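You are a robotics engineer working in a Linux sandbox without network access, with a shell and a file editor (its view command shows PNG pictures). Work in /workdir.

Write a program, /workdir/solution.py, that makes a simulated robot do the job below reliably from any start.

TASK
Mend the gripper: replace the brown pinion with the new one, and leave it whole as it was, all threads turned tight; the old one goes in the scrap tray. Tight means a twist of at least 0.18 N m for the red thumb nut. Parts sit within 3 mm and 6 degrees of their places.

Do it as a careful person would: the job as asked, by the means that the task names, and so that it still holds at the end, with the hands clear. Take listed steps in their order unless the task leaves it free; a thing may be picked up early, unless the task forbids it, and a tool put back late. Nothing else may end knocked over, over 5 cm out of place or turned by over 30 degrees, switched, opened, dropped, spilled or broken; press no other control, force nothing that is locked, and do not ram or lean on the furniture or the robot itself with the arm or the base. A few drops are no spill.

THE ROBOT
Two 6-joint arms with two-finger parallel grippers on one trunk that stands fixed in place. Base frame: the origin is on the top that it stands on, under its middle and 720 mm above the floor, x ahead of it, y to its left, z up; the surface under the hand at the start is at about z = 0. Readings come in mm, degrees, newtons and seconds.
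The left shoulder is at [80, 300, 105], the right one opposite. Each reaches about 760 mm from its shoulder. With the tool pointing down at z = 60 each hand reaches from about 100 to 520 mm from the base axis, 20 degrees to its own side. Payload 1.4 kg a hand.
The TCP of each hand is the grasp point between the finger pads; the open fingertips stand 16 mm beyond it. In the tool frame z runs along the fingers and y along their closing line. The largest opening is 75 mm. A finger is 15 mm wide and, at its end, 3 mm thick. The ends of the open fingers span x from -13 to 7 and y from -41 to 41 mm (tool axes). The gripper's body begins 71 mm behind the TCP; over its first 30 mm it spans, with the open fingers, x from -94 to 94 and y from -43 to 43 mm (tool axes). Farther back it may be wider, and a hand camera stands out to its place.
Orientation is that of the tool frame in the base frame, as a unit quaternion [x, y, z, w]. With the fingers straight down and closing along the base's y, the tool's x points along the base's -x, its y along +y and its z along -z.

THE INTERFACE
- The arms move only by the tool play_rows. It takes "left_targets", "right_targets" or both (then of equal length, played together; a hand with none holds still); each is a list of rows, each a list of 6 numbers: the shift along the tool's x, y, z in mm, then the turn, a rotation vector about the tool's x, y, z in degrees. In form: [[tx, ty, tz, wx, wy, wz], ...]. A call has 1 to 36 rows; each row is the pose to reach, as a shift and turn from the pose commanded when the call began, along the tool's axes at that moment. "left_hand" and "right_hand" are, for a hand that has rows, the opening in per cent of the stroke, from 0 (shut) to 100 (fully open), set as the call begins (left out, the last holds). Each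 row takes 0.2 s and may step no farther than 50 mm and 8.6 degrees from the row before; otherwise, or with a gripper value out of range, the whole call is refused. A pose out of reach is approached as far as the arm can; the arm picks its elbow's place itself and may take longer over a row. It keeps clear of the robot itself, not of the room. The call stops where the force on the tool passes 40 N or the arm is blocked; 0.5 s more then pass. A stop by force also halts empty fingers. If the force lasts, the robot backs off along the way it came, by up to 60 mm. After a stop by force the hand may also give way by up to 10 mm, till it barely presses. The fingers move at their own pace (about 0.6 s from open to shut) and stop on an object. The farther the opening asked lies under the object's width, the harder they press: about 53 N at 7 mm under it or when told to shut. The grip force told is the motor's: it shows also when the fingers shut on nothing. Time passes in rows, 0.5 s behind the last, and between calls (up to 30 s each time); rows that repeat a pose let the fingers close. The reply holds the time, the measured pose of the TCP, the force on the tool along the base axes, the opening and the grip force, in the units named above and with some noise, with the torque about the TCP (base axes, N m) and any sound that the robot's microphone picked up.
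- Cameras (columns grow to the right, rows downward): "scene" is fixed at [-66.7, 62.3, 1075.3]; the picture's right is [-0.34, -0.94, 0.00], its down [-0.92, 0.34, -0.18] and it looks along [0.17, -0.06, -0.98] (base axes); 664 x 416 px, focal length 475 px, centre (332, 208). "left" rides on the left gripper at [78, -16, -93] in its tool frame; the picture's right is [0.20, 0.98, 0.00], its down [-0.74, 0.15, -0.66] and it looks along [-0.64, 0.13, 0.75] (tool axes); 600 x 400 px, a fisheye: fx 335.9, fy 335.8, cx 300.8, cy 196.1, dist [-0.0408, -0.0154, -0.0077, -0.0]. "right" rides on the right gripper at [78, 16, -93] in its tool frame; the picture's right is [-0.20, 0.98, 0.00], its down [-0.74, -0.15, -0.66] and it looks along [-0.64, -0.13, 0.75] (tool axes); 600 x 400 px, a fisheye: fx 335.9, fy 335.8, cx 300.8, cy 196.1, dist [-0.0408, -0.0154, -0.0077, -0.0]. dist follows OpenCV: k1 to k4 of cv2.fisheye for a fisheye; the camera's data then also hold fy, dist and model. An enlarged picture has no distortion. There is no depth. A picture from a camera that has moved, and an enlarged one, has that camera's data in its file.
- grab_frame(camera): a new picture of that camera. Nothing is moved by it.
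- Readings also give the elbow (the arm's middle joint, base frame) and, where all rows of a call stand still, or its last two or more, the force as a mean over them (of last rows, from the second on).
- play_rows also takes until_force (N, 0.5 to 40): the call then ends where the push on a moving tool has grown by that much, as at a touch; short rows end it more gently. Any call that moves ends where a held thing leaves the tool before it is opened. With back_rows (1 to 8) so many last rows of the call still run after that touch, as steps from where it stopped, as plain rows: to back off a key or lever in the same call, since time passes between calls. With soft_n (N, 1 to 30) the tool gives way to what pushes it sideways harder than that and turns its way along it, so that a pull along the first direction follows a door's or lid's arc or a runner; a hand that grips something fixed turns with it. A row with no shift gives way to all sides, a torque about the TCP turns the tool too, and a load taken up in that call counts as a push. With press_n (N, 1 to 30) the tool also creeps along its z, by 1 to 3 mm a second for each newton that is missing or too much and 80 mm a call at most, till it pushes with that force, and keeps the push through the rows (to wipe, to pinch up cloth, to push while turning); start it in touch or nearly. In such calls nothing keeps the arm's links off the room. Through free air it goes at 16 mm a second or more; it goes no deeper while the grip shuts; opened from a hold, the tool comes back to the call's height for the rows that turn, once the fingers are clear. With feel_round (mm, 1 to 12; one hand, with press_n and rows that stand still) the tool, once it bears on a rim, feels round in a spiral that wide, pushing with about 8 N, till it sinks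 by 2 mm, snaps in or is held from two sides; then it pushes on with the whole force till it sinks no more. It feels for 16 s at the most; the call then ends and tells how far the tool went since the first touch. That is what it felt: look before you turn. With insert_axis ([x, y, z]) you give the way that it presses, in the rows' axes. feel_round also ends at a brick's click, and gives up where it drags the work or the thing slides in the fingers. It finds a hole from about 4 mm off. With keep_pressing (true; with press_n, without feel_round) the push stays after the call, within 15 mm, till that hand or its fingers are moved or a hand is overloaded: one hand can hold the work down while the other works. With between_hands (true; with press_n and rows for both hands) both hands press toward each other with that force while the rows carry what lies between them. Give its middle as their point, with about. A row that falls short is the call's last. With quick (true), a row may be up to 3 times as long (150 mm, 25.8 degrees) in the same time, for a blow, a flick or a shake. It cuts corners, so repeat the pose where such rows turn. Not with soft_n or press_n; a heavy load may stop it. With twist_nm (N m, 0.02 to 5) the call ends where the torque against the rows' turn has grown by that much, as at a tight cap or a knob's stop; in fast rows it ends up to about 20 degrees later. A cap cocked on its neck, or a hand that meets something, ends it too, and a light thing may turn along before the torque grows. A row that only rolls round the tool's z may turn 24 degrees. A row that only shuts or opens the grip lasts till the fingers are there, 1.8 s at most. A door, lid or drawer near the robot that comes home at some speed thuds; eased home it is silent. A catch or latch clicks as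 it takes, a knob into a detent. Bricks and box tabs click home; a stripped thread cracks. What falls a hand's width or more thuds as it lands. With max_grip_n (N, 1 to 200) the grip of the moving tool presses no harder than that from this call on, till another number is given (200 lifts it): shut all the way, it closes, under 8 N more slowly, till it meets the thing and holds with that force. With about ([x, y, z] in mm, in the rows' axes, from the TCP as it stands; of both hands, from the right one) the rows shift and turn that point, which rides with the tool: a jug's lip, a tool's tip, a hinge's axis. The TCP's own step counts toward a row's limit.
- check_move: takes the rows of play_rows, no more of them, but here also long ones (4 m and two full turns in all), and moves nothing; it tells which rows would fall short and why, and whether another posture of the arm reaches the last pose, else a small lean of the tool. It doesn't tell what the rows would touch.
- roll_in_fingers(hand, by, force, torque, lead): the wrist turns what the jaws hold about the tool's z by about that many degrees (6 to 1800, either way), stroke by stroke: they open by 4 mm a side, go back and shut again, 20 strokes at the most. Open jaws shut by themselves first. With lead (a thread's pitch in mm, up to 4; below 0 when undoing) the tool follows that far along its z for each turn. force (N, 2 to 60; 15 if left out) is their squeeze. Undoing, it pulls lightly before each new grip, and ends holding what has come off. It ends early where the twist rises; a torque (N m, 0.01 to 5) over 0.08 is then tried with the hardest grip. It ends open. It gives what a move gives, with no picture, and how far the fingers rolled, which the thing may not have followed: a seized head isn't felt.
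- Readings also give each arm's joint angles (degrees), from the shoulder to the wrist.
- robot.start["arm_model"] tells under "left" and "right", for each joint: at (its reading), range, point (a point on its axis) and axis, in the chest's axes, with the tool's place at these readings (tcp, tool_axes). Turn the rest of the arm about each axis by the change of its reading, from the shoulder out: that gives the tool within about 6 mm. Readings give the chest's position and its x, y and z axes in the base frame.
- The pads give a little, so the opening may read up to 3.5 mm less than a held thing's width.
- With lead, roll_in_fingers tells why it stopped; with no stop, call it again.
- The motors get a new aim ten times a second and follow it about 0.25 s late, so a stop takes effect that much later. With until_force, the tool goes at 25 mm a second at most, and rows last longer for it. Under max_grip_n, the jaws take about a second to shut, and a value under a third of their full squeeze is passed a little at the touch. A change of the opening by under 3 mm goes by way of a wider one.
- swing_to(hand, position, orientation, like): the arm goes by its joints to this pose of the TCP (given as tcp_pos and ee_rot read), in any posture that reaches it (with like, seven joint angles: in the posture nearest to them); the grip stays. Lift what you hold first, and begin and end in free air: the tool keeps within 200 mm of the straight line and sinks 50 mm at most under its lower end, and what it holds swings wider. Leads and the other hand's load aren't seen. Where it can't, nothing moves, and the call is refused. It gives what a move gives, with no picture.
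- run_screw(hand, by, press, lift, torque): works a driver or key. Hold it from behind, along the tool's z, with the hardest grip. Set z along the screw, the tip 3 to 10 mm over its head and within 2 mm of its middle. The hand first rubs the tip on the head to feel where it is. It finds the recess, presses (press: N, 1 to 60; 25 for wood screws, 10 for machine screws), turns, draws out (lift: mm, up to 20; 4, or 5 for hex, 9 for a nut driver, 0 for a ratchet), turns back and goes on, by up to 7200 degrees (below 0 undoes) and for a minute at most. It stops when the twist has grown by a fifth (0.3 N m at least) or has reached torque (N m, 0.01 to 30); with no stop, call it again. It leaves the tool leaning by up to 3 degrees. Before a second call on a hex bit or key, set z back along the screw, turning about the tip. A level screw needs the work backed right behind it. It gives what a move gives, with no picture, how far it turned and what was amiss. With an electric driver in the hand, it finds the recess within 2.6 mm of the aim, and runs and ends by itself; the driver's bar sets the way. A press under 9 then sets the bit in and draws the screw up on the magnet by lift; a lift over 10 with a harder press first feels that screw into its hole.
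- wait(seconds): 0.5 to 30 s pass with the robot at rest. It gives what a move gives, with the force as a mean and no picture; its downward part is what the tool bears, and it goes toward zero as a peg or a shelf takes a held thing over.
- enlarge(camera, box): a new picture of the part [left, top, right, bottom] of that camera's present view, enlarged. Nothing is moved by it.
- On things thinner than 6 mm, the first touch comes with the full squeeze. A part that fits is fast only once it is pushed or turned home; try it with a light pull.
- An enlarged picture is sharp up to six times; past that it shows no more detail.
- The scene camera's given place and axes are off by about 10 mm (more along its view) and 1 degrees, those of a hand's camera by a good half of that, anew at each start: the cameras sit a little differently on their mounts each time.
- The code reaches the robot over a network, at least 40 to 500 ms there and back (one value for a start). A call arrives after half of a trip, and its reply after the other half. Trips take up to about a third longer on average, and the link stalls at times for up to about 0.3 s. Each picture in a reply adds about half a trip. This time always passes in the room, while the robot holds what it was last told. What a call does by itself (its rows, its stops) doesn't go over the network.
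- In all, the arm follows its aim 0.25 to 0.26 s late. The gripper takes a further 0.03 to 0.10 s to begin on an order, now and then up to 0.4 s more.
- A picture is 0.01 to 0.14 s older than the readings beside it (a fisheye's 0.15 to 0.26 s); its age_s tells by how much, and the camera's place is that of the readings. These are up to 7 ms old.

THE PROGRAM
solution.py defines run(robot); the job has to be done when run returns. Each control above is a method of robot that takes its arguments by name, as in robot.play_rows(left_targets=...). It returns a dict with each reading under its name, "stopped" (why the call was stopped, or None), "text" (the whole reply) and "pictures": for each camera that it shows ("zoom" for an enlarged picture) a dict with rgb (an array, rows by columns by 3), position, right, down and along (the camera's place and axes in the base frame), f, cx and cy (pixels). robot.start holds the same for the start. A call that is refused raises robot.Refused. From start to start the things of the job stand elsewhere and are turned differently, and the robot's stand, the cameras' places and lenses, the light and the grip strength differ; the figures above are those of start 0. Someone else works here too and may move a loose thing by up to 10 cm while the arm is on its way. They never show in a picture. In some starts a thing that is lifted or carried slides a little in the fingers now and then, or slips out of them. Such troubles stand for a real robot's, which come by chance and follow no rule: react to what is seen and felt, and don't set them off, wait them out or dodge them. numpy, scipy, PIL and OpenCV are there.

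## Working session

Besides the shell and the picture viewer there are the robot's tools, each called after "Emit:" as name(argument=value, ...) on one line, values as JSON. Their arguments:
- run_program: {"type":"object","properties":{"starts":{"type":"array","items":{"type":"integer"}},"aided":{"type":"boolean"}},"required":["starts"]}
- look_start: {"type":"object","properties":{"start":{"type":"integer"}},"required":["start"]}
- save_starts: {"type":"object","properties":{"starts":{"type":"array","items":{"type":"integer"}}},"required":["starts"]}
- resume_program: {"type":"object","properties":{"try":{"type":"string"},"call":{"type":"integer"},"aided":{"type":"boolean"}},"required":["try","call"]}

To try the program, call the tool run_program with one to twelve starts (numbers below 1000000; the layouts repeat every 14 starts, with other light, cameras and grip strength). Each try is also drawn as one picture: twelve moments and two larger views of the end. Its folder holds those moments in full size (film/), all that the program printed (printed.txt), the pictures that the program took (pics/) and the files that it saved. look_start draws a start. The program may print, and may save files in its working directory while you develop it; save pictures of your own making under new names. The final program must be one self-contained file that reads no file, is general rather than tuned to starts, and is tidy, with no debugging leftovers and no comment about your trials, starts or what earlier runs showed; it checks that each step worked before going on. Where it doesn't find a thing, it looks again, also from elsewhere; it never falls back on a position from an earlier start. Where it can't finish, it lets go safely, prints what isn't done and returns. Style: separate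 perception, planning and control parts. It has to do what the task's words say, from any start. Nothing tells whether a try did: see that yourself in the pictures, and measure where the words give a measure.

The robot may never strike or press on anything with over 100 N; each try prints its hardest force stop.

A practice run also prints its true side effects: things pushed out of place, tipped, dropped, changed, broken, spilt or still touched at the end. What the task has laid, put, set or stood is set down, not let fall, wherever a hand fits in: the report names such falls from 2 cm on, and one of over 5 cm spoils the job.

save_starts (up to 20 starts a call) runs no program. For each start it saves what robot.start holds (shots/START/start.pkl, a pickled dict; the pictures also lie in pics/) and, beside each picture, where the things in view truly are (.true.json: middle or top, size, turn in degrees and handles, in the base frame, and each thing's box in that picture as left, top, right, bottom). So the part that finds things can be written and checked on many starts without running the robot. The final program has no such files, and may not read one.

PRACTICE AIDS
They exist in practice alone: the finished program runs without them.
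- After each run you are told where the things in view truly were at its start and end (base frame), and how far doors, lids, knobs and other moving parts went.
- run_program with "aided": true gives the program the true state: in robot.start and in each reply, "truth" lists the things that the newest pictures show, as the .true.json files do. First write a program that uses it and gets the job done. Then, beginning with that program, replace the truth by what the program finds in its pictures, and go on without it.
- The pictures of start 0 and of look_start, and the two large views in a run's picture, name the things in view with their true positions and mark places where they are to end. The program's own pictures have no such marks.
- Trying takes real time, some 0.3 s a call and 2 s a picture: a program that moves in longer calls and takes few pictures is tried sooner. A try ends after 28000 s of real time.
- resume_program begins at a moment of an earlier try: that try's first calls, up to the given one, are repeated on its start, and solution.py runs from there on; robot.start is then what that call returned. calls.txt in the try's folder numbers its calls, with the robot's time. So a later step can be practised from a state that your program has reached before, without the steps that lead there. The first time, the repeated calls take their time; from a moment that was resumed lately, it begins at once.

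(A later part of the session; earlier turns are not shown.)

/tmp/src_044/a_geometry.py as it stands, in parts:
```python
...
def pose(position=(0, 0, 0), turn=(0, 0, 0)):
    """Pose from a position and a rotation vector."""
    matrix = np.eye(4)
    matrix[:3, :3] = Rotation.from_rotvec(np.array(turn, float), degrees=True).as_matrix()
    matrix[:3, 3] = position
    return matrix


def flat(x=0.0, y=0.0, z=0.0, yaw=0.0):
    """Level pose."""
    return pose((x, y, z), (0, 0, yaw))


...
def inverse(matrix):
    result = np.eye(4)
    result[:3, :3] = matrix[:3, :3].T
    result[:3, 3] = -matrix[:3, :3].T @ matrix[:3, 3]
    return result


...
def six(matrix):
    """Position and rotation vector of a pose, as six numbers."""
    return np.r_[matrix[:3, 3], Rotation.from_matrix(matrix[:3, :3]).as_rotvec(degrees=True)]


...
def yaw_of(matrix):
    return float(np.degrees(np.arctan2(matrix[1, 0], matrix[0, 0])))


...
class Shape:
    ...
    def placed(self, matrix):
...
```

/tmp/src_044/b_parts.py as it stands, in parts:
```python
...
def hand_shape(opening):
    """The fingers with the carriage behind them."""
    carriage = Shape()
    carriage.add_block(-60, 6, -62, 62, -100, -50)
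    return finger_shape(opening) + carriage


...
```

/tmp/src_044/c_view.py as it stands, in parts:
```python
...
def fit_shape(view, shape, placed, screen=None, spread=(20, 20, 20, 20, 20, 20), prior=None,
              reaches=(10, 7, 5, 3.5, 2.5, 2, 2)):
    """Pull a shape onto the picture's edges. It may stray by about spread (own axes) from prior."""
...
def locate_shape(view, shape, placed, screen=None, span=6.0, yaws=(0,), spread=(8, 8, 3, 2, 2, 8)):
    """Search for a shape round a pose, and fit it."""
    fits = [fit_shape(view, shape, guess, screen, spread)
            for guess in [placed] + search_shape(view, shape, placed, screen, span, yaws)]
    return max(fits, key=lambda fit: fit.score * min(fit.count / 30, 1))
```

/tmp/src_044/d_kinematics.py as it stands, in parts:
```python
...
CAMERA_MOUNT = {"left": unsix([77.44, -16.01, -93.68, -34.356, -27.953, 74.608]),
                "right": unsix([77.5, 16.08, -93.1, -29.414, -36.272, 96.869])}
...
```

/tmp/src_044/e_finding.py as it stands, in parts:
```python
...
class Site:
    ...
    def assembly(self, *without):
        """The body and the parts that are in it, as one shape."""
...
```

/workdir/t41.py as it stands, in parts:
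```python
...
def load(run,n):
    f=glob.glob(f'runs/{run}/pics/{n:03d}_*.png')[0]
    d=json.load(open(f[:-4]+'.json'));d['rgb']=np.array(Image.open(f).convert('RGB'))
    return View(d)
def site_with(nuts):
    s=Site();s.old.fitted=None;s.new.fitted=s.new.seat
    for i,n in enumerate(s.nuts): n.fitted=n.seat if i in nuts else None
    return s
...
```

Emit:
run_program(starts=[186,187,188,189,193,194,195,196,197,198,199,200], aided=false)

```text
start 186: the program ran to its end; ended at 1279 s after 795 calls; force stops 0; side effects: none; picture: runs/044_start186/film.png
truly, at the start (base frame, mm): gripper body middle [217.0, -350.0, 31.0], turned -118.0 degrees; new pinion middle [235.0, -560.0, 5.0], turned -5.0 degrees; yellow jaw middle [233.0, -345.0, 52.0], turned -118.0 degrees; yellow jaw middle [202.0, -356.0, 52.0], turned 62.0 degrees; slotted cover middle [217.0, -350.0, 53.0], turned -118.0 degrees; red thumb nut middle [245.0, -299.0, 69.0], turned -118.0 degrees; red thumb nut middle [190.0, -401.0, 69.0], turned -118.0 degrees; brown pinion middle [217.0, -350.0, 33.0], turned -118.0 degrees; grip scrap top [115.0, 76.0, 4.0], turned -83.0 degrees; leaflet middle [451.0, -411.0, 133.0], turned -80.0 degrees; scrap tray middle [115.0, 76.0, 14.0], turned -83.0 degrees
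truly, at the end (base frame, mm): gripper body middle [216.0, -350.0, 31.0], turned -121.0 degrees; new pinion middle [216.0, -350.0, 33.0], turned 59.0 degrees; yellow jaw middle [232.0, -345.0, 52.0], turned -121.0 degrees; yellow jaw middle [201.0, -355.0, 52.0], turned 59.0 degrees; slotted cover middle [217.0, -350.0, 53.0], turned -120.0 degrees; red thumb nut middle [245.0, -300.0, 69.0], turned -111.0 degrees; red thumb nut middle [186.0, -400.0, 69.0], turned 160.0 degrees; brown pinion middle [117.0, 75.0, 9.0], turned -98.0 degrees; grip scrap top [115.0, 76.0, 4.0], turned -83.0 degrees; leaflet middle [451.0, -411.0, 133.0], turned -80.0 degrees; scrap tray middle [115.0, 76.0, 14.0], turned -83.0 degrees
A thumb nut is turned tight, with a twist of 0.43 N m as read.
A thumb nut is turned tight, with a twist of 0.36 N m as read.
The gripper is mended, and the brown pinion is in the scrap tray.

start 187: the program ran to its end; ended at 1389 s after 908 calls; force stops 0; side effects: none; picture: runs/044_start187/film.png
truly, at the start (base frame, mm): gripper body middle [303.0, 194.0, 31.0], turned -113.0 degrees; new pinion middle [95.0, -166.0, 5.0], turned -2.0 degrees; yellow jaw middle [318.0, 201.0, 52.0], turned -113.0 degrees; yellow jaw middle [288.0, 186.0, 52.0], turned 67.0 degrees; slotted cover middle [303.0, 194.0, 53.0], turned -113.0 degrees; red thumb nut middle [326.0, 247.0, 69.0], turned -113.0 degrees; red thumb nut middle [280.0, 140.0, 69.0], turned -113.0 degrees; brown pinion middle [303.0, 194.0, 33.0], turned -113.0 degrees; grip scrap top [183.0, 433.0, 4.0], turned -102.0 degrees; leaflet middle [519.0, 277.0, 133.0], turned -90.0 degrees; scrap tray middle [183.0, 433.0, 14.0], turned -102.0 degrees
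truly, at the end (base frame, mm): gripper body middle [297.0, 202.0, 31.0], turned -125.0 degrees; new pinion middle [297.0, 202.0, 33.0], turned 54.0 degrees; yellow jaw middle [313.0, 206.0, 52.0], turned -126.0 degrees; yellow jaw middle [281.0, 198.0, 52.0], turned 54.0 degrees; slotted cover middle [296.0, 202.0, 53.0], turned -125.0 degrees; red thumb nut middle [330.0, 249.0, 69.0], turned -160.0 degrees; red thumb nut middle [263.0, 155.0, 69.0], turned 141.0 degrees; brown pinion middle [184.0, 433.0, 9.0], turned -28.0 degrees; grip scrap top [184.0, 432.0, 4.0], turned -102.0 degrees; scrap tray middle [184.0, 432.0, 14.0], turned -102.0 degrees; leaflet middle [519.0, 277.0, 133.0], turned -90.0 degrees
A thumb nut is turned tight, with a twist of 0.33 N m as read.
A thumb nut is turned tight, with a twist of 0.33 N m as read.
The gripper is mended, and the brown pinion is in the scrap tray.

start 188: the program ran to its end; ended at 1406 s after 842 calls; force stops 0; side effects: none; picture: runs/044_start188/film.png
truly, at the start (base frame, mm): gripper body middle [181.0, -101.0, 31.0], turned -30.0 degrees; new pinion middle [204.0, -294.0, 5.0], turned 51.0 degrees; yellow jaw middle [175.0, -85.0, 52.0], turned -30.0 degrees; yellow jaw middle [186.0, -116.0, 52.0], turned 150.0 degrees; slotted cover middle [181.0, -101.0, 53.0], turned -30.0 degrees; red thumb nut middle [130.0, -72.0, 69.0], turned -30.0 degrees; red thumb nut middle [231.0, -129.0, 69.0], turned -30.0 degrees; brown pinion middle [181.0, -101.0, 33.0], turned -30.0 degrees; grip scrap top [126.0, 154.0, 4.0], turned -119.0 degrees; leaflet middle [397.0, -228.0, 133.0], turned -90.0 degrees; scrap tray middle [126.0, 154.0, 14.0], turned -119.0 degrees
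truly, at the end (base frame, mm): gripper body middle [179.0, -102.0, 31.0], turned -33.0 degrees; new pinion middle [179.0, -102.0, 33.0], turned 144.0 degrees; yellow jaw middle [175.0, -86.0, 52.0], turned -33.0 degrees; yellow jaw middle [182.0, -118.0, 52.0], turned 147.0 degrees; slotted cover middle [178.0, -102.0, 53.0], turned -33.0 degrees; red thumb nut middle [130.0, -70.0, 69.0], turned 20.0 degrees; red thumb nut middle [227.0, -133.0, 69.0], turned -64.0 degrees; brown pinion middle [127.0, 154.0, 9.0], turned -74.0 degrees; grip scrap top [126.0, 154.0, 4.0], turned -119.0 degrees; leaflet middle [397.0, -228.0, 133.0], turned -90.0 degrees; scrap tray middle [126.0, 154.0, 14.0], turned -119.0 degrees
A thumb nut is turned tight, with a twist of 0.35 N m as read.
A thumb nut is turned tight, with a twist of 0.38 N m as read.
The gripper is mended, and the brown pinion is in the scrap tray.

start 189: the program ran to its end; ended at 1552 s after 922 calls; force stops 0; side effects: none; picture: runs/044_start189/film.png
truly, at the start (base frame, mm): gripper body middle [246.0, 227.0, 31.0], turned -60.0 degrees; new pinion middle [128.0, -57.0, 5.0], turned -136.0 degrees; yellow jaw middle [249.0, 244.0, 52.0], turned -60.0 degrees; yellow jaw middle [243.0, 211.0, 52.0], turned 120.0 degrees; slotted cover middle [246.0, 227.0, 53.0], turned -60.0 degrees; red thumb nut middle [217.0, 278.0, 69.0], turned -60.0 degrees; red thumb nut middle [275.0, 177.0, 69.0], turned -60.0 degrees; brown pinion middle [246.0, 227.0, 33.0], turned -60.0 degrees; grip scrap top [221.0, 532.0, 4.0], turned -75.0 degrees; leaflet middle [472.0, 328.0, 133.0], turned -81.0 degrees; scrap tray middle [221.0, 532.0, 14.0], turned -75.0 degrees
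truly, at the end (base frame, mm): gripper body middle [242.0, 228.0, 31.0], turned -63.0 degrees; new pinion middle [242.0, 228.0, 33.0], turned -65.0 degrees; yellow jaw middle [247.0, 243.0, 52.0], turned -63.0 degrees; yellow jaw middle [237.0, 212.0, 52.0], turned 117.0 degrees; slotted cover middle [241.0, 228.0, 53.0], turned -63.0 degrees; red thumb nut middle [216.0, 280.0, 69.0], turned -53.0 degrees; red thumb nut middle [268.0, 176.0, 69.0], turned -136.0 degrees; brown pinion middle [222.0, 532.0, 9.0], turned -29.0 degrees; grip scrap top [221.0, 531.0, 4.0], turned -75.0 degrees; leaflet middle [472.0, 328.0, 133.0], turned -81.0 degrees; scrap tray middle [221.0, 531.0, 14.0], turned -75.0 degrees
A thumb nut is turned tight, with a twist of 0.41 N m as read.
A thumb nut is turned tight, with a twist of 0.37 N m as read.
The gripper is mended, and the brown pinion is in the scrap tray.

start 193: the program ran to its end; ended at 1390 s after 861 calls; force stops 0; side effects: none; picture: runs/044_start193/film.png
truly, at the start (base frame, mm): gripper body middle [203.0, 215.0, 31.0], turned -95.0 degrees; new pinion middle [95.0, 134.0, 5.0], turned -104.0 degrees; yellow jaw middle [215.0, 227.0, 52.0], turned -95.0 degrees; yellow jaw middle [191.0, 204.0, 52.0], turned 85.0 degrees; slotted cover middle [203.0, 215.0, 53.0], turned -95.0 degrees; red thumb nut middle [207.0, 273.0, 69.0], turned -95.0 degrees; red thumb nut middle [198.0, 158.0, 69.0], turned -95.0 degrees; brown pinion middle [203.0, 215.0, 33.0], turned -95.0 degrees; grip scrap top [156.0, 456.0, 4.0], turned -113.0 degrees; leaflet middle [430.0, 294.0, 133.0], turned -69.0 degrees; scrap tray middle [156.0, 456.0, 14.0], turned -113.0 degrees
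truly, at the end (base frame, mm): gripper body middle [197.0, 220.0, 31.0], turned -97.0 degrees; new pinion middle [197.0, 220.0, 33.0], turned -8.0 degrees; yellow jaw middle [209.0, 230.0, 52.0], turned -98.0 degrees; yellow jaw middle [184.0, 209.0, 52.0], turned 83.0 degrees; slotted cover middle [196.0, 220.0, 53.0], turned -97.0 degrees; red thumb nut middle [204.0, 277.0, 69.0], turned -130.0 degrees; red thumb nut middle [189.0, 162.0, 69.0], turned -131.0 degrees; brown pinion middle [157.0, 456.0, 9.0], turned -9.0 degrees; grip scrap top [156.0, 456.0, 4.0], turned -113.0 degrees; leaflet middle [430.0, 294.0, 133.0], turned -69.0 degrees; scrap tray middle [156.0, 456.0, 14.0], turned -113.0 degrees
A thumb nut is turned tight, with a twist of 0.37 N m as read.
A thumb nut is turned tight, with a twist of 0.38 N m as read.
The gripper is mended, and the brown pinion is in the scrap tray.

start 194: the program ran to its end; ended at 1651 s after 819 calls; force stops 0; side effects: none; picture: runs/044_start194/film.png
truly, at the start (base frame, mm): gripper body middle [179.0, 201.0, 31.0], turned -80.0 degrees; new pinion middle [119.0, 66.0, 5.0], turned 21.0 degrees; yellow jaw middle [188.0, 216.0, 52.0], turned -80.0 degrees; yellow jaw middle [171.0, 187.0, 52.0], turned 100.0 degrees; slotted cover middle [179.0, 201.0, 53.0], turned -80.0 degrees; red thumb nut middle [169.0, 258.0, 69.0], turned -80.0 degrees; red thumb nut middle [190.0, 144.0, 69.0], turned -80.0 degrees; brown pinion middle [179.0, 201.0, 33.0], turned -80.0 degrees; grip scrap top [238.0, 420.0, 4.0], turned -132.0 degrees; scrap tray middle [238.0, 420.0, 14.0], turned -132.0 degrees; leaflet middle [487.0, 369.0, 133.0], turned -104.0 degrees
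truly, at the end (base frame, mm): gripper body middle [204.0, 191.0, 31.0], turned -77.0 degrees; new pinion middle [204.0, 192.0, 33.0], turned 12.0 degrees; yellow jaw middle [212.0, 206.0, 52.0], turned -77.0 degrees; yellow jaw middle [195.0, 178.0, 52.0], turned 103.0 degrees; slotted cover middle [203.0, 192.0, 53.0], turned -77.0 degrees; red thumb nut middle [190.0, 248.0, 69.0], turned -114.0 degrees; red thumb nut middle [217.0, 135.0, 69.0], turned -154.0 degrees; brown pinion middle [238.0, 418.0, 9.0], turned -27.0 degrees; grip scrap top [238.0, 419.0, 4.0], turned -132.0 degrees; scrap tray middle [238.0, 419.0, 14.0], turned -132.0 degrees; leaflet middle [487.0, 369.0, 133.0], turned -104.0 degrees
A thumb nut is turned tight, with a twist of 0.34 N m as read.
A thumb nut is turned tight, with a twist of 0.38 N m as read.
The gripper is mended, and the brown pinion is in the scrap tray.

start 195: the program ran to its end; ended at 1410 s after 834 calls; force stops 0; side effects: none; picture: runs/044_start195/film.png
truly, at the start (base frame, mm): gripper body middle [271.0, 194.0, 31.0], turned -69.0 degrees; new pinion middle [79.0, 114.0, 5.0], turned -91.0 degrees; yellow jaw middle [277.0, 210.0, 52.0], turned -69.0 degrees; yellow jaw middle [265.0, 178.0, 52.0], turned 111.0 degrees; slotted cover middle [271.0, 194.0, 53.0], turned -69.0 degrees; red thumb nut middle [250.0, 248.0, 69.0], turned -69.0 degrees; red thumb nut middle [292.0, 140.0, 69.0], turned -69.0 degrees; brown pinion middle [271.0, 194.0, 33.0], turned -69.0 degrees; grip scrap top [287.0, 425.0, 4.0], turned -120.0 degrees; leaflet middle [501.0, 312.0, 133.0], turned -97.0 degrees; scrap tray middle [287.0, 425.0, 14.0], turned -120.0 degrees
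truly, at the end (base frame, mm): gripper body middle [270.0, 194.0, 31.0], turned -67.0 degrees; new pinion middle [270.0, 194.0, 33.0], turned 21.0 degrees; yellow jaw middle [276.0, 209.0, 52.0], turned -66.0 degrees; yellow jaw middle [265.0, 178.0, 52.0], turned 114.0 degrees; slotted cover middle [270.0, 194.0, 53.0], turned -67.0 degrees; red thumb nut middle [247.0, 247.0, 69.0], turned -107.0 degrees; red thumb nut middle [293.0, 141.0, 69.0], turned -145.0 degrees; brown pinion middle [287.0, 425.0, 9.0], turned -45.0 degrees; grip scrap top [287.0, 425.0, 4.0], turned -120.0 degrees; scrap tray middle [287.0, 425.0, 14.0], turned -120.0 degrees; leaflet middle [501.0, 312.0, 133.0], turned -97.0 degrees
A thumb nut is turned tight, with a twist of 0.45 N m as read.
A thumb nut is turned tight, with a twist of 0.37 N m as read.
The gripper is mended, and the brown pinion is in the scrap tray.

start 196: the program ran to its end; ended at 1575 s after 855 calls; force stops 0; side effects: none; picture: runs/044_start196/film.png
truly, at the start (base frame, mm): gripper body middle [198.0, -205.0, 31.0], turned -2.0 degrees; new pinion middle [49.0, -535.0, 5.0], turned 100.0 degrees; yellow jaw middle [186.0, -194.0, 52.0], turned -2.0 degrees; yellow jaw middle [210.0, -217.0, 52.0], turned 178.0 degrees; slotted cover middle [198.0, -205.0, 53.0], turned -2.0 degrees; red thumb nut middle [140.0, -203.0, 69.0], turned -2.0 degrees; red thumb nut middle [256.0, -208.0, 69.0], turned -2.0 degrees; brown pinion middle [198.0, -205.0, 33.0], turned -2.0 degrees; leaflet middle [486.0, -97.0, 133.0], turned -103.0 degrees; scrap tray middle [112.0, 156.0, 14.0], turned -83.0 degrees
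truly, at the end (base frame, mm): gripper body middle [213.0, -199.0, 31.0], turned -6.0 degrees; new pinion middle [213.0, -199.0, 33.0], turned -97.0 degrees; yellow jaw middle [202.0, -187.0, 52.0], turned -6.0 degrees; yellow jaw middle [223.0, -212.0, 52.0], turned 174.0 degrees; slotted cover middle [213.0, -200.0, 53.0], turned -7.0 degrees; red thumb nut middle [155.0, -193.0, 69.0], turned -86.0 degrees; red thumb nut middle [270.0, -206.0, 69.0], turned -86.0 degrees; brown pinion middle [112.0, 157.0, 9.0], turned -99.0 degrees; grip scrap top [112.0, 156.0, 4.0], turned -83.0 degrees; leaflet middle [486.0, -97.0, 133.0], turned -103.0 degrees; scrap tray middle [112.0, 156.0, 14.0], turned -83.0 degrees
A thumb nut is turned tight, with a twist of 0.33 N m as read.
A thumb nut is turned tight, with a twist of 0.32 N m as read.
The gripper is mended, and the brown pinion is in the scrap tray.

start 197: the program ran to its end; ended at 1321 s after 858 calls; force stops 0; side effects: none; picture: runs/044_start197/film.png
truly, at the start (base frame, mm): gripper body middle [301.0, 204.0, 31.0], turned -161.0 degrees; new pinion middle [205.0, 67.0, 5.0], turned -46.0 degrees; yellow jaw middle [316.0, 198.0, 52.0], turned -161.0 degrees; yellow jaw middle [285.0, 210.0, 52.0], turned 19.0 degrees; slotted cover middle [301.0, 204.0, 53.0], turned -161.0 degrees; red thumb nut middle [355.0, 224.0, 69.0], turned -161.0 degrees; red thumb nut middle [246.0, 185.0, 69.0], turned -161.0 degrees; brown pinion middle [301.0, 204.0, 33.0], turned -161.0 degrees; grip scrap top [193.0, 362.0, 4.0], turned -91.0 degrees; leaflet middle [523.0, 154.0, 133.0], turned -91.0 degrees; scrap tray middle [193.0, 362.0, 14.0], turned -91.0 degrees
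truly, at the end (base frame, mm): gripper body middle [297.0, 206.0, 31.0], turned -160.0 degrees; new pinion middle [297.0, 206.0, 33.0], turned -71.0 degrees; yellow jaw middle [312.0, 200.0, 52.0], turned -160.0 degrees; yellow jaw middle [281.0, 213.0, 52.0], turned 20.0 degrees; slotted cover middle [296.0, 207.0, 53.0], turned -160.0 degrees; red thumb nut middle [351.0, 226.0, 69.0], turned 162.0 degrees; red thumb nut middle [242.0, 187.0, 69.0], turned 120.0 degrees; brown pinion middle [191.0, 361.0, 9.0], turned -45.0 degrees; grip scrap top [193.0, 362.0, 4.0], turned -91.0 degrees; scrap tray middle [193.0, 362.0, 14.0], turned -91.0 degrees; leaflet middle [523.0, 154.0, 133.0], turned -91.0 degrees
A thumb nut is turned tight, with a twist of 0.45 N m as read.
A thumb nut is turned tight, with a twist of 0.39 N m as read.
The gripper is mended, and the brown pinion is in the scrap tray.

start 198: the program ran to its end; ended at 1236 s after 864 calls; force stops 0; side effects: none; picture: runs/044_start198/film.png
truly, at the start (base frame, mm): gripper body middle [71.0, -521.0, 31.0], turned -91.0 degrees; new pinion middle [-45.0, -566.0, 5.0], turned -111.0 degrees; yellow jaw middle [82.0, -508.0, 52.0], turned -91.0 degrees; yellow jaw middle [60.0, -533.0, 52.0], turned 89.0 degrees; slotted cover middle [71.0, -521.0, 53.0], turned -91.0 degrees; red thumb nut middle [71.0, -463.0, 69.0], turned -91.0 degrees; red thumb nut middle [70.0, -579.0, 69.0], turned -91.0 degrees; grip scrap top [233.0, -145.0, 4.0], turned -86.0 degrees; leaflet middle [429.0, -351.0, 133.0], turned -100.0 degrees; scrap tray middle [233.0, -145.0, 14.0], turned -86.0 degrees
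truly, at the end (base frame, mm): gripper body middle [73.0, -519.0, 31.0], turned -97.0 degrees; new pinion middle [73.0, -519.0, 33.0], turned 170.0 degrees; yellow jaw middle [85.0, -509.0, 52.0], turned -97.0 degrees; yellow jaw middle [60.0, -529.0, 52.0], turned 83.0 degrees; slotted cover middle [73.0, -519.0, 53.0], turned -97.0 degrees; red thumb nut middle [80.0, -462.0, 69.0], turned -175.0 degrees; red thumb nut middle [66.0, -577.0, 69.0], turned -175.0 degrees; leaflet middle [429.0, -351.0, 133.0], turned -100.0 degrees; scrap tray middle [233.0, -145.0, 14.0], turned -86.0 degrees
A thumb nut is turned tight, with a twist of 0.38 N m as read.
A thumb nut is turned tight, with a twist of 0.33 N m as read.
The gripper is mended, and the brown pinion is in the scrap tray.

start 199: the program ran to its end; ended at 1304 s after 838 calls; force stops 0; side effects: none; picture: runs/044_start199/film.png
truly, at the start (base frame, mm): gripper body middle [231.0, -352.0, 31.0], turned -56.0 degrees; new pinion middle [43.0, -434.0, 5.0], turned -107.0 degrees; yellow jaw middle [233.0, -336.0, 52.0], turned -56.0 degrees; yellow jaw middle [228.0, -369.0, 52.0], turned 124.0 degrees; slotted cover middle [231.0, -352.0, 53.0], turned -56.0 degrees; red thumb nut middle [198.0, -304.0, 69.0], turned -56.0 degrees; red thumb nut middle [263.0, -400.0, 69.0], turned -56.0 degrees; brown pinion middle [231.0, -352.0, 33.0], turned -56.0 degrees; grip scrap top [294.0, -127.0, 4.0], turned 102.0 degrees; leaflet middle [535.0, -217.0, 133.0], turned -89.0 degrees; scrap tray middle [294.0, -127.0, 14.0], turned 102.0 degrees
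truly, at the end (base frame, mm): gripper body middle [249.0, -355.0, 31.0], turned -55.0 degrees; new pinion middle [249.0, -355.0, 33.0], turned 34.0 degrees; yellow jaw middle [251.0, -339.0, 52.0], turned -55.0 degrees; yellow jaw middle [247.0, -371.0, 52.0], turned 125.0 degrees; slotted cover middle [248.0, -355.0, 53.0], turned -55.0 degrees; red thumb nut middle [216.0, -307.0, 69.0], turned -134.0 degrees; red thumb nut middle [282.0, -403.0, 69.0], turned -140.0 degrees; brown pinion middle [295.0, -128.0, 9.0], turned -33.0 degrees; grip scrap top [294.0, -127.0, 4.0], turned 102.0 degrees; scrap tray middle [294.0, -127.0, 14.0], turned 102.0 degrees; leaflet middle [535.0, -217.0, 133.0], turned -89.0 degrees
A thumb nut is turned tight, with a twist of 0.40 N m as read.
A thumb nut is turned tight, with a twist of 0.51 N m as read.
The gripper is mended, and the brown pinion is in the scrap tray.

start 200: the program ran to its end; ended at 1202 s after 807 calls; force stops 0; side effects: none; picture: runs/044_start200/film.png
truly, at the start (base frame, mm): gripper body middle [217.0, -350.0, 31.0], turned -118.0 degrees; new pinion middle [235.0, -560.0, 5.0], turned -5.0 degrees; yellow jaw middle [233.0, -345.0, 52.0], turned -118.0 degrees; yellow jaw middle [202.0, -356.0, 52.0], turned 62.0 degrees; slotted cover middle [217.0, -350.0, 53.0], turned -118.0 degrees; red thumb nut middle [245.0, -299.0, 69.0], turned -118.0 degrees; red thumb nut middle [190.0, -401.0, 69.0], turned -118.0 degrees; brown pinion middle [217.0, -350.0, 33.0], turned -118.0 degrees; grip scrap top [115.0, 76.0, 4.0], turned -83.0 degrees; leaflet middle [451.0, -411.0, 133.0], turned -80.0 degrees; scrap tray middle [115.0, 76.0, 14.0], turned -83.0 degrees
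truly, at the end (base frame, mm): gripper body middle [220.0, -350.0, 31.0], turned -115.0 degrees; new pinion middle [220.0, -349.0, 33.0], turned 65.0 degrees; yellow jaw middle [235.0, -343.0, 52.0], turned -116.0 degrees; yellow jaw middle [204.0, -356.0, 52.0], turned 65.0 degrees; slotted cover middle [219.0, -350.0, 53.0], turned -115.0 degrees; red thumb nut middle [244.0, -297.0, 69.0], turned -107.0 degrees; red thumb nut middle [195.0, -402.0, 69.0], turned 168.0 degrees; brown pinion middle [116.0, 74.0, 9.0], turned -98.0 degrees; grip scrap top [115.0, 76.0, 4.0], turned -83.0 degrees; leaflet middle [451.0, -411.0, 133.0], turned -80.0 degrees; scrap tray middle [115.0, 76.0, 14.0], turned -83.0 degrees
A thumb nut is turned tight, with a twist of 0.31 N m as read.
A thumb nut is turned tight, with a twist of 0.34 N m as read.
The gripper is mended, and the brown pinion is in the scrap tray.
```

```bash
cd /workdir; ls runs/044_start187 runs/044_start187/film; wc -l runs/044_start187/calls.txt; tail -n 130 runs/044_start187/calls.txt | cut -c1-170; ls runs/044_start187/pics | tail -80 | tr '\n' ' '
```

```text
runs/044_start187:
calls.txt
film
film.png
pics
printed.txt
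solution.py

runs/044_start187/film:
00_0s.png
01_36s.png
02_91s.png
03_135s.png
04_228s.png
05_318s.png
06_498s.png
07_683s.png
08_846s.png
09_990s.png
10_1220s.png
11_1389s.png
908 runs/044_start187/calls.txt
779 1179.4 s check_move
780 1179.6 s check_move
781 1182.6 s play_rows
782 1184.1 s play_rows
783 1184.2 s enlarge
784 1188.9 s play_rows
785 1190.4 s play_rows
786 1194.5 s play_rows
787 1195.9 s play_rows
788 1199.8 s play_rows
789 1200.9 s play_rows
790 1202.3 s play_rows
791 1207.0 s play_rows
792 1208.5 s play_rows
793 1212.8 s play_rows
794 1213.8 s play_rows
795 1215.3 s play_rows
796 1220.0 s play_rows
797 1221.5 s play_rows
798 1221.6 s enlarge
799 1226.9 s play_rows
800 1227.9 s play_rows
801 1229.4 s play_rows
802 1234.1 s play_rows
803 1235.5 s play_rows
804 1239.9 s play_rows
805 1241.0 s play_rows
806 1242.1 s play_rows
807 1243.5 s play_rows
808 1248.2 s play_rows
809 1249.7 s play_rows
810 1254.0 s play_rows
811 1255.1 s play_rows
812 1256.5 s play_rows
813 1261.2 s play_rows
814 1262.7 s play_rows
815 1262.8 s enlarge
816 1268.0 s play_rows
817 1269.5 s play_rows
818 1274.1 s play_rows
819 1275.6 s play_rows
820 1279.9 s play_rows
821 1281.4 s play_rows
822 1286.1 s play_rows
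823 1287.5 s play_rows
824 1287.7 s enlarge
825 1292.8 s play_rows
826 1293.8 s play_rows
827 1295.3 s play_rows
828 1296.8 s play_rows
829 1297.8 s play_rows
830 1298.9 s play_rows
831 1299.1 s enlarge
832 1301.0 s play_rows
833 1302.2 s play_rows
834 1302.4 s enlarge
835 1304.2 s play_rows
836 1305.5 s play_rows
837 1305.7 s enlarge
838 1307.6 s play_rows
839 1308.9 s play_rows
840 1309.0 s enlarge
841 1311.2 s play_rows
842 1312.4 s play_rows
843 1312.6 s enlarge
844 1314.5 s play_rows
845 1315.7 s play_rows
846 1315.9 s enlarge
847 1317.8 s play_rows
848 1319.0 s play_rows
849 1319.2 s enlarge
850 1321.0 s play_rows
851 1322.0 s play_rows
852 1322.2 s enlarge
853 1324.4 s play_rows
854 1325.8 s play_rows
855 1326.0 s enlarge
856 1330.2 s play_rows
857 1331.2 s play_rows
858 1332.7 s play_rows
859 1334.2 s play_rows
860 1335.2 s play_rows
861 1336.3 s play_rows
862 1336.4 s enlarge
863 1338.2 s play_rows
864 1339.4 s play_rows
865 1339.6 s enlarge
866 1341.3 s play_rows
867 1342.6 s play_rows
868 1342.8 s enlarge
869 1344.5 s play_rows
870 1345.8 s play_rows
871 1345.9 s enlarge
872 1347.8 s play_rows
873 1349.1 s play_rows
874 1349.2 s enlarge
875 1351.0 s play_rows
876 1352.3 s play_rows
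877 1352.5 s enlarge
878 1354.2 s play_rows
879 1355.4 s play_rows
880 1355.6 s enlarge
881 1357.2 s play_rows
882 1358.2 s play_rows
883 1358.4 s enlarge
884 1360.1 s play_rows
885 1361.1 s play_rows
886 1361.3 s enlarge
887 1363.0 s play_rows
888 1364.5 s play_rows
889 1365.9 s play_rows
890 1366.1 s enlarge
891 1369.2 s play_rows
892 1370.7 s play_rows
893 1372.2 s play_rows
894 1373.2 s play_rows
895 1374.3 s play_rows
896 1374.4 s enlarge
897 1376.0 s play_rows
898 1377.1 s play_rows
899 1377.2 s enlarge
900 1379.4 s play_rows
901 1380.9 s play_rows
902 1382.8 s play_rows
903 1383.0 s check_move
904 1385.0 s play_rows
905 1385.2 s enlarge
906 1386.0 s enlarge
907 1387.0 s check_move
908 1388.7 s play_rows
767_zoom.json 767_zoom.png 770_zoom.json 770_zoom.png 773_zoom.json 773_zoom.png 776_zoom.json 776_zoom.png 783_zoom.json 783_zoom.png 784_zoom.json 784_zoom.png 789_zoom.json 789_zoom.png 796_zoom.json 796_zoom.png 803_zoom.json 803_zoom.png 804_zoom.json 804_zoom.png 808_zoom.json 808_zoom.png 820_zoom.json 820_zoom.png 828_zoom.json 828_zoom.png 841_zoom.json 841_zoom.png 857_zoom.json 857_zoom.png 874_zoom.json 874_zoom.png 884_zoom.json 884_zoom.png 891_zoom.json 891_zoom.png 894_zoom.json 894_zoom.png 897_zoom.json 897_zoom.png 900_zoom.json 900_zoom.png 903_zoom.json 903_zoom.png 906_zoom.json 906_zoom.png 909_zoom.json 909_zoom.png 912_zoom.json 912_zoom.png 915_zoom.json 915_zoom.png 922_zoom.json 922_zoom.png 925_zoom.json 925_zoom.png 928_zoom.json 928_zoom.png 931_zoom.json 931_zoom.png 934_zoom.json 934_zoom.png 937_zoom.json 937_zoom.png 941_zoom.json 941_zoom.png 944_zoom.json 944_zoom.png 947_zoom.json 947_zoom.png 951_zoom.json 951_zoom.png 957_zoom.json 957_zoom.png 960_zoom.json 960_zoom.png 966_zoom.json 966_zoom.png 967_zoom.json 967_zoom.png 
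```

View /workdir/runs/044_start187/film.png

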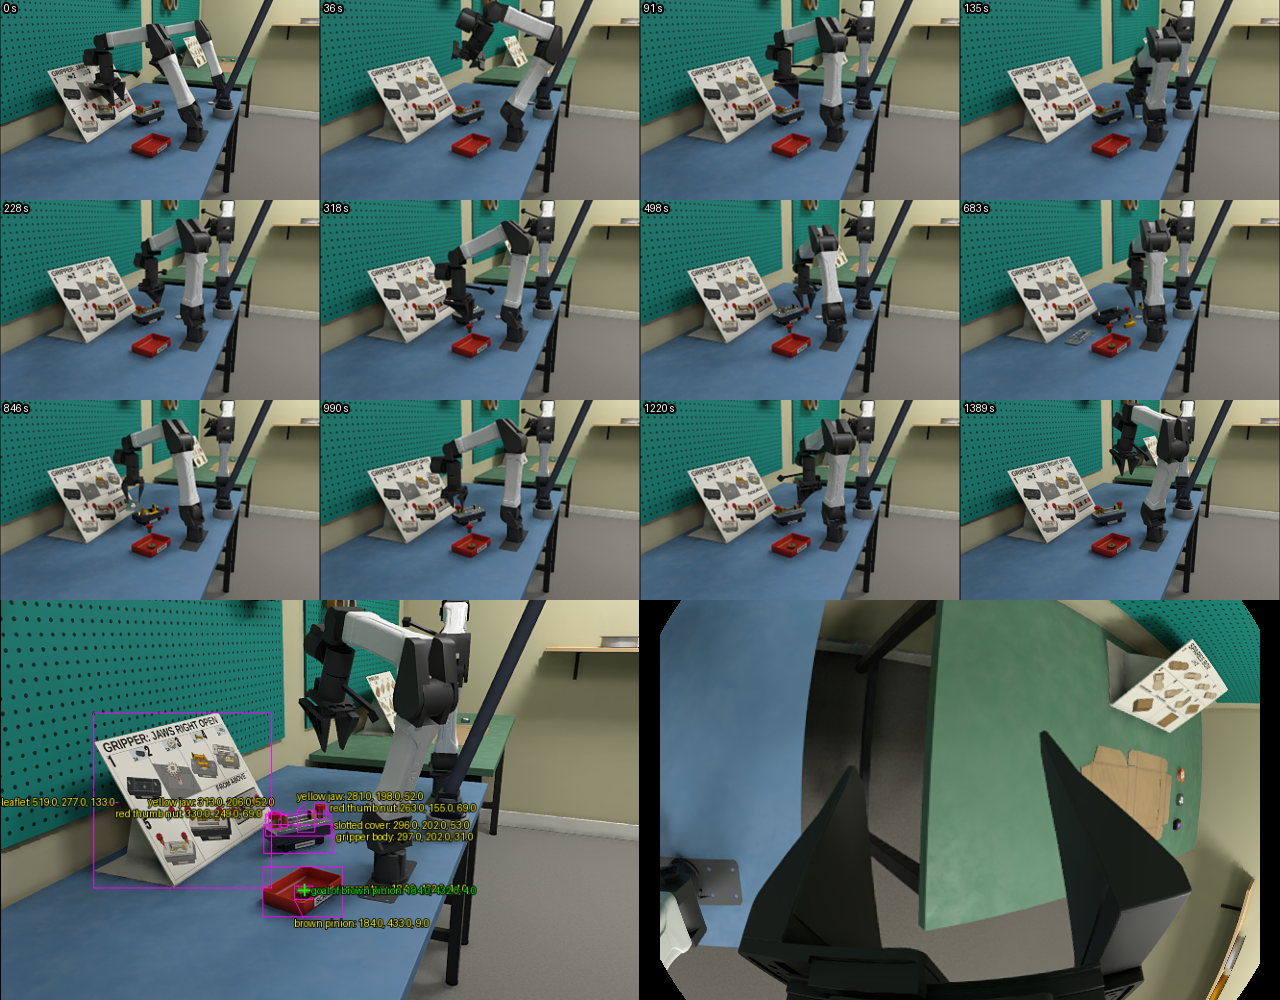

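View /workdir/runs/044_start198/film.png

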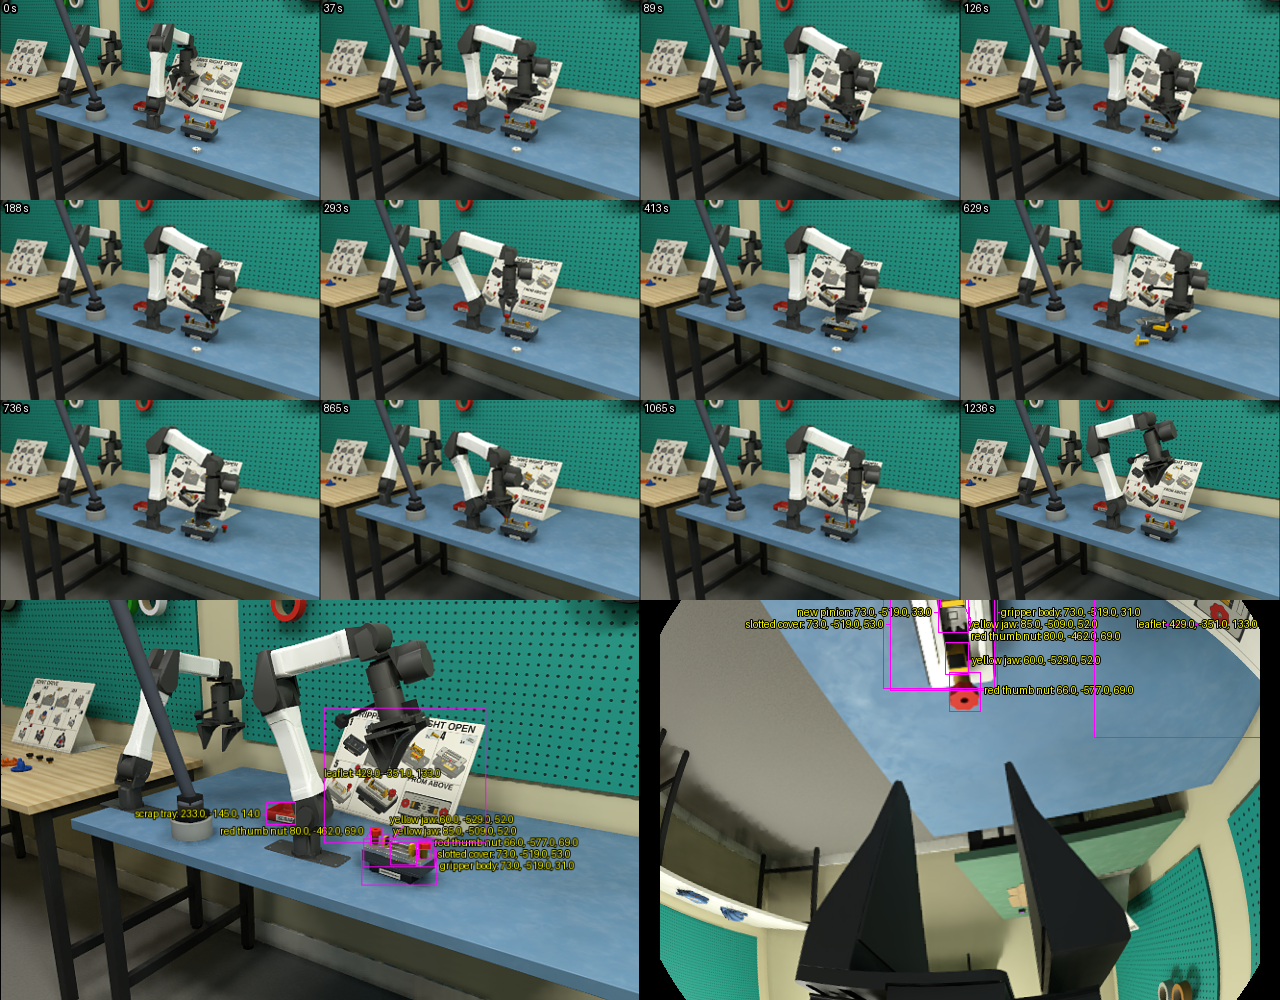

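```bash
cd /workdir && cat pm.py; python - <<'EOF'
import json,glob,numpy as np,os
for f in sorted(glob.glob('runs/044_start198/pics/*.json')):
    d=json.load(open(f));p=np.array(d['position']);a=np.array(d['along'])
    if a[2]<-0.2:
        q=p+a*(9-p[2])/a[2]
        if np.hypot(q[0]-233,q[1]+145)<50: print(os.path.basename(f),np.round(q))
print()
from scipy.spatial.transform import Rotation as R
for f in sorted(glob.glob('runs/044_start187/pics/*.json'))[-27:]:
    d=json.load(open(f));print(os.path.basename(f),np.round(d['position']),np.round(np.degrees(np.arctan2(d['position'][1]-155,d['position'][0]-263))))
EOF
python pm.py 044_start187 884 967 6 260
```

```text
"pm.py RUN a b [cols size]: labelled montage of the pictures numbered a..b -> /tmp/m.png"
import sys,glob,os
from PIL import Image,ImageDraw
fs=sorted((int(os.path.basename(f).split('_')[0]),f) for f in glob.glob(f'runs/{sys.argv[1]}/pics/*.png'))
fs=[x for x in fs if int(sys.argv[2])<=x[0]<=int(sys.argv[3])]
cols=int(sys.argv[4]) if len(sys.argv)>4 else 5;s=int(sys.argv[5]) if len(sys.argv)>5 else 240
W=Image.new('RGB',(s*cols,s*((len(fs)+cols-1)//cols)))
for j,(n,f) in enumerate(fs):
    im=Image.open(f).convert('RGB');im.thumbnail((s,s));ImageDraw.Draw(im).text((3,3),str(n),fill=(255,255,0));W.paste(im,(s*(j%cols),s*(j//cols)))
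W.save('/tmp/m.png');print([n for n,_ in fs])

841_zoom.json [327. 204. 189.] 37.0
857_zoom.json [320. 212. 186.] 45.0
874_zoom.json [320. 211. 185.] 45.0
884_zoom.json [317. 211. 184.] 46.0
891_zoom.json [238.  81. 182.] -108.0
894_zoom.json [210.  99. 183.] -133.0
897_zoom.json [192. 126. 183.] -158.0
900_zoom.json [187. 159. 185.] 177.0
903_zoom.json [195. 190. 185.] 153.0
906_zoom.json [214. 217. 184.] 129.0
909_zoom.json [242. 232. 183.] 105.0
912_zoom.json [268. 235. 183.] 86.0
915_zoom.json [268. 234. 185.] 87.0
922_zoom.json [240.  82. 183.] -108.0
925_zoom.json [212. 100. 185.] -132.0
928_zoom.json [194. 126. 186.] -157.0
931_zoom.json [188. 158. 186.] 178.0
934_zoom.json [196. 189. 186.] 153.0
937_zoom.json [214. 215. 186.] 129.0
941_zoom.json [241. 231. 185.] 106.0
944_zoom.json [250. 234. 184.] 99.0
947_zoom.json [258. 236. 184.] 93.0
951_zoom.json [264. 235. 185.] 90.0
957_zoom.json [191. 134. 187.] -164.0
960_zoom.json [190. 144. 187.] -171.0
966_zoom.json [192. 187. 218.] 156.0
967_zoom.json [192. 187. 218.] 156.0
[884, 891, 894, 897, 900, 903, 906, 909, 912, 915, 922, 925, 928, 931, 934, 937, 941, 944, 947, 951, 957, 960, 966, 967]
```

View /tmp/m.png

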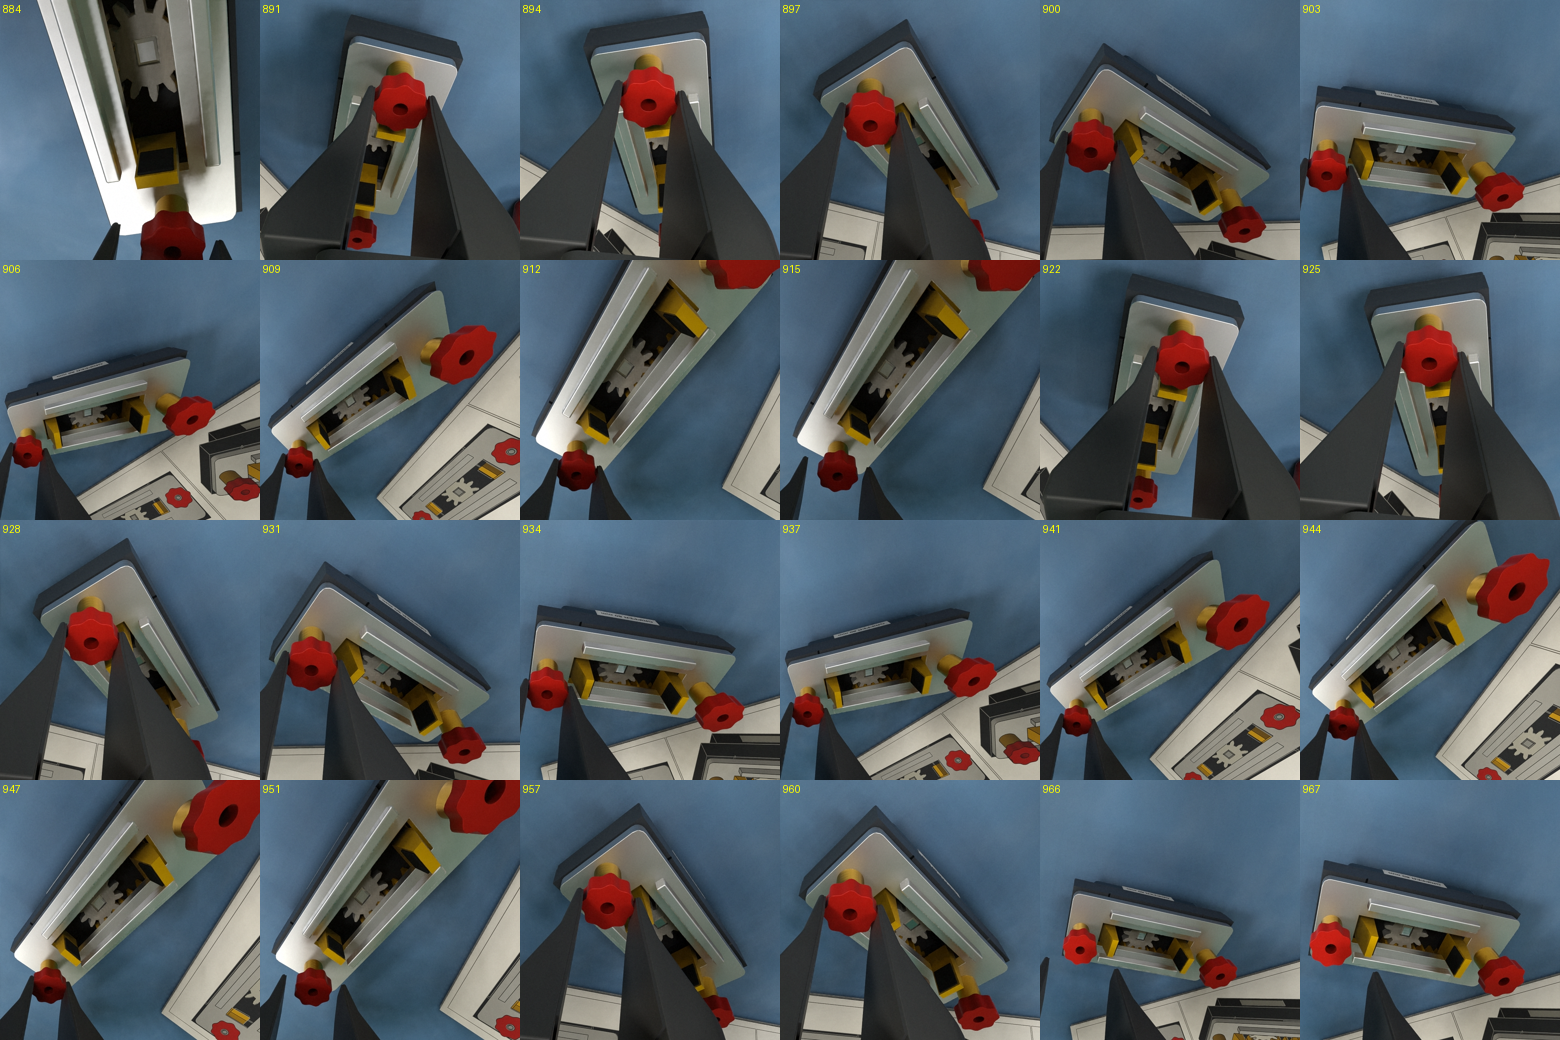

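```bash
cd /workdir && cat > t54.py <<'EOF'
from t41 import *
s=site_with([0,1]);nut=[q for q in s.nuts if q.seat[0,3]>0][0];shape=s.assembly(nut)
for n in (937,941,944,947,951,957,960,967):
    v=load('044_start187',n);w=42 if n in (951,967) else 25
    hand=hand_shape(w).placed(inverse(CAMERA_MOUNT['left']))
    g=inverse(v.given)@flat(300,198,0,-122)
    f=max((locate_shape(v,shape,g@pose((0,0,dz),(rx,ry,0)),hand,25,range(-12,13,4),(12,12,12,4,4,8)) for dz in (-6,6) for rx,ry in ((0,0),(3,0),(-3,0))),key=lambda f:f.score)
    q=max((fit_shape(v,nut.shape,f.placed@nut.seat@flat(0,0,0,t),hand,(1.5,1.5,2,1,1,15),reaches=(7,5,3.5,2.5,2)) for t in (0,15,30)),key=lambda f:f.score)
    rel=six(inverse(f.placed@nut.seat)@q.placed)
    print(n,'body s%.2f yaw %.1f'%(f.score,yaw_of(v.given@f.placed)),'nut s%.2f h %.1f rel %.0f'%(q.score,rel[2],(rel[5]+10)%45-55),flush=True)
EOF
timeout 200 python t54.py; python - <<'EOF'
import json,glob,numpy as np,os
for f in sorted(glob.glob('runs/044_start198/pics/*.json')):
    d=json.load(open(f));p=np.array(d['position'])
    if p[2]<260 and np.hypot(p[0]-233,p[1]+145)<170: print(os.path.basename(f),np.round(p))
EOF
```

```text
937 body s0.66 yaw -124.8 nut s0.88 h -0.0 rel -13
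941 body s0.64 yaw -124.7 nut s0.88 h -0.6 rel -35
944 body s0.67 yaw -124.7 nut s0.82 h -0.8 rel -36
947 body s0.65 yaw -124.7 nut s0.82 h -0.6 rel -40
951 body s0.66 yaw -124.5 nut s0.88 h -0.5 rel -43
957 body s0.69 yaw -125.4 nut s0.88 h 0.4 rel -46
960 body s0.70 yaw -125.3 nut s0.90 h 0.0 rel -48
967 body s0.69 yaw -125.1 nut s0.93 h 0.7 rel -49
000_right.json [ 231. -280.  219.]
384_zoom.json [ 159. -176.  166.]
385_zoom.json [ 159. -176.  166.]
399_zoom.json [ 158. -176.  164.]
```

```bash
cd /workdir && python pm.py 044_start198 384 399 3 420; cmp solution.py runs/044_start200/solution.py && echo same; grep -n "open(\|pickle\|import " solution.py; grep -n -i "start [0-9]\|trial\|layout\|debug" solution.py; sed -n 1,25p solution.py
```

```text
[384, 385, 399]
same
5:import copy
6:import functools
7:import re
9:import cv2
10:import numpy as np
11:from scipy.spatial import ConvexHull
12:from scipy.spatial.transform import Rotation
"""Mend the rack-and-pinion gripper: swap its brown pinion for the new one.

Lengths are in mm and angles in degrees; poses are 4x4 matrices.
"""
import copy
import functools
import re

import cv2
import numpy as np
from scipy.spatial import ConvexHull
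from scipy.spatial.transform import Rotation


# =============================================================================
# Geometry
# =============================================================================

def pose(position=(0, 0, 0), turn=(0, 0, 0)):
    """Pose from a position and a rotation vector."""
    matrix = np.eye(4)
    matrix[:3, :3] = Rotation.from_rotvec(np.array(turn, float), degrees=True).as_matrix()
    matrix[:3, 3] = position
    return matrix
```

View /tmp/m.png

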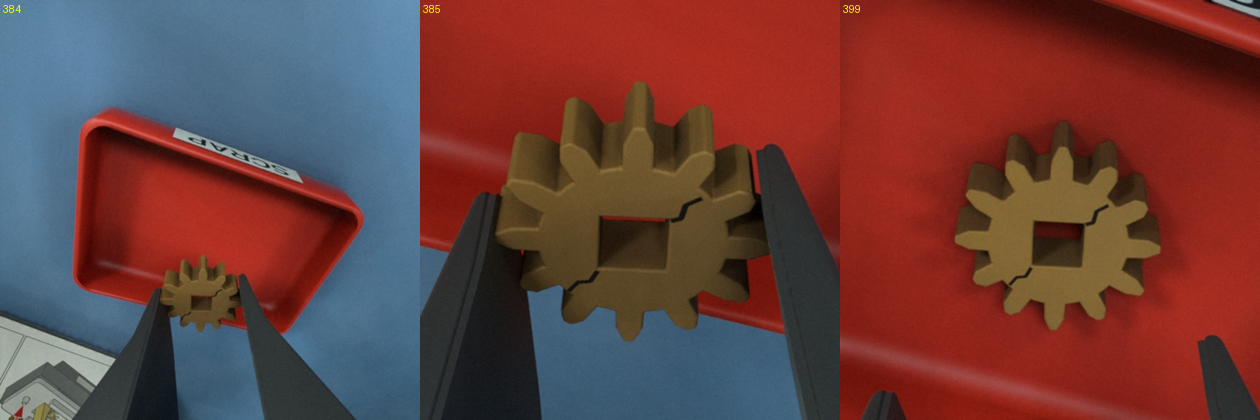

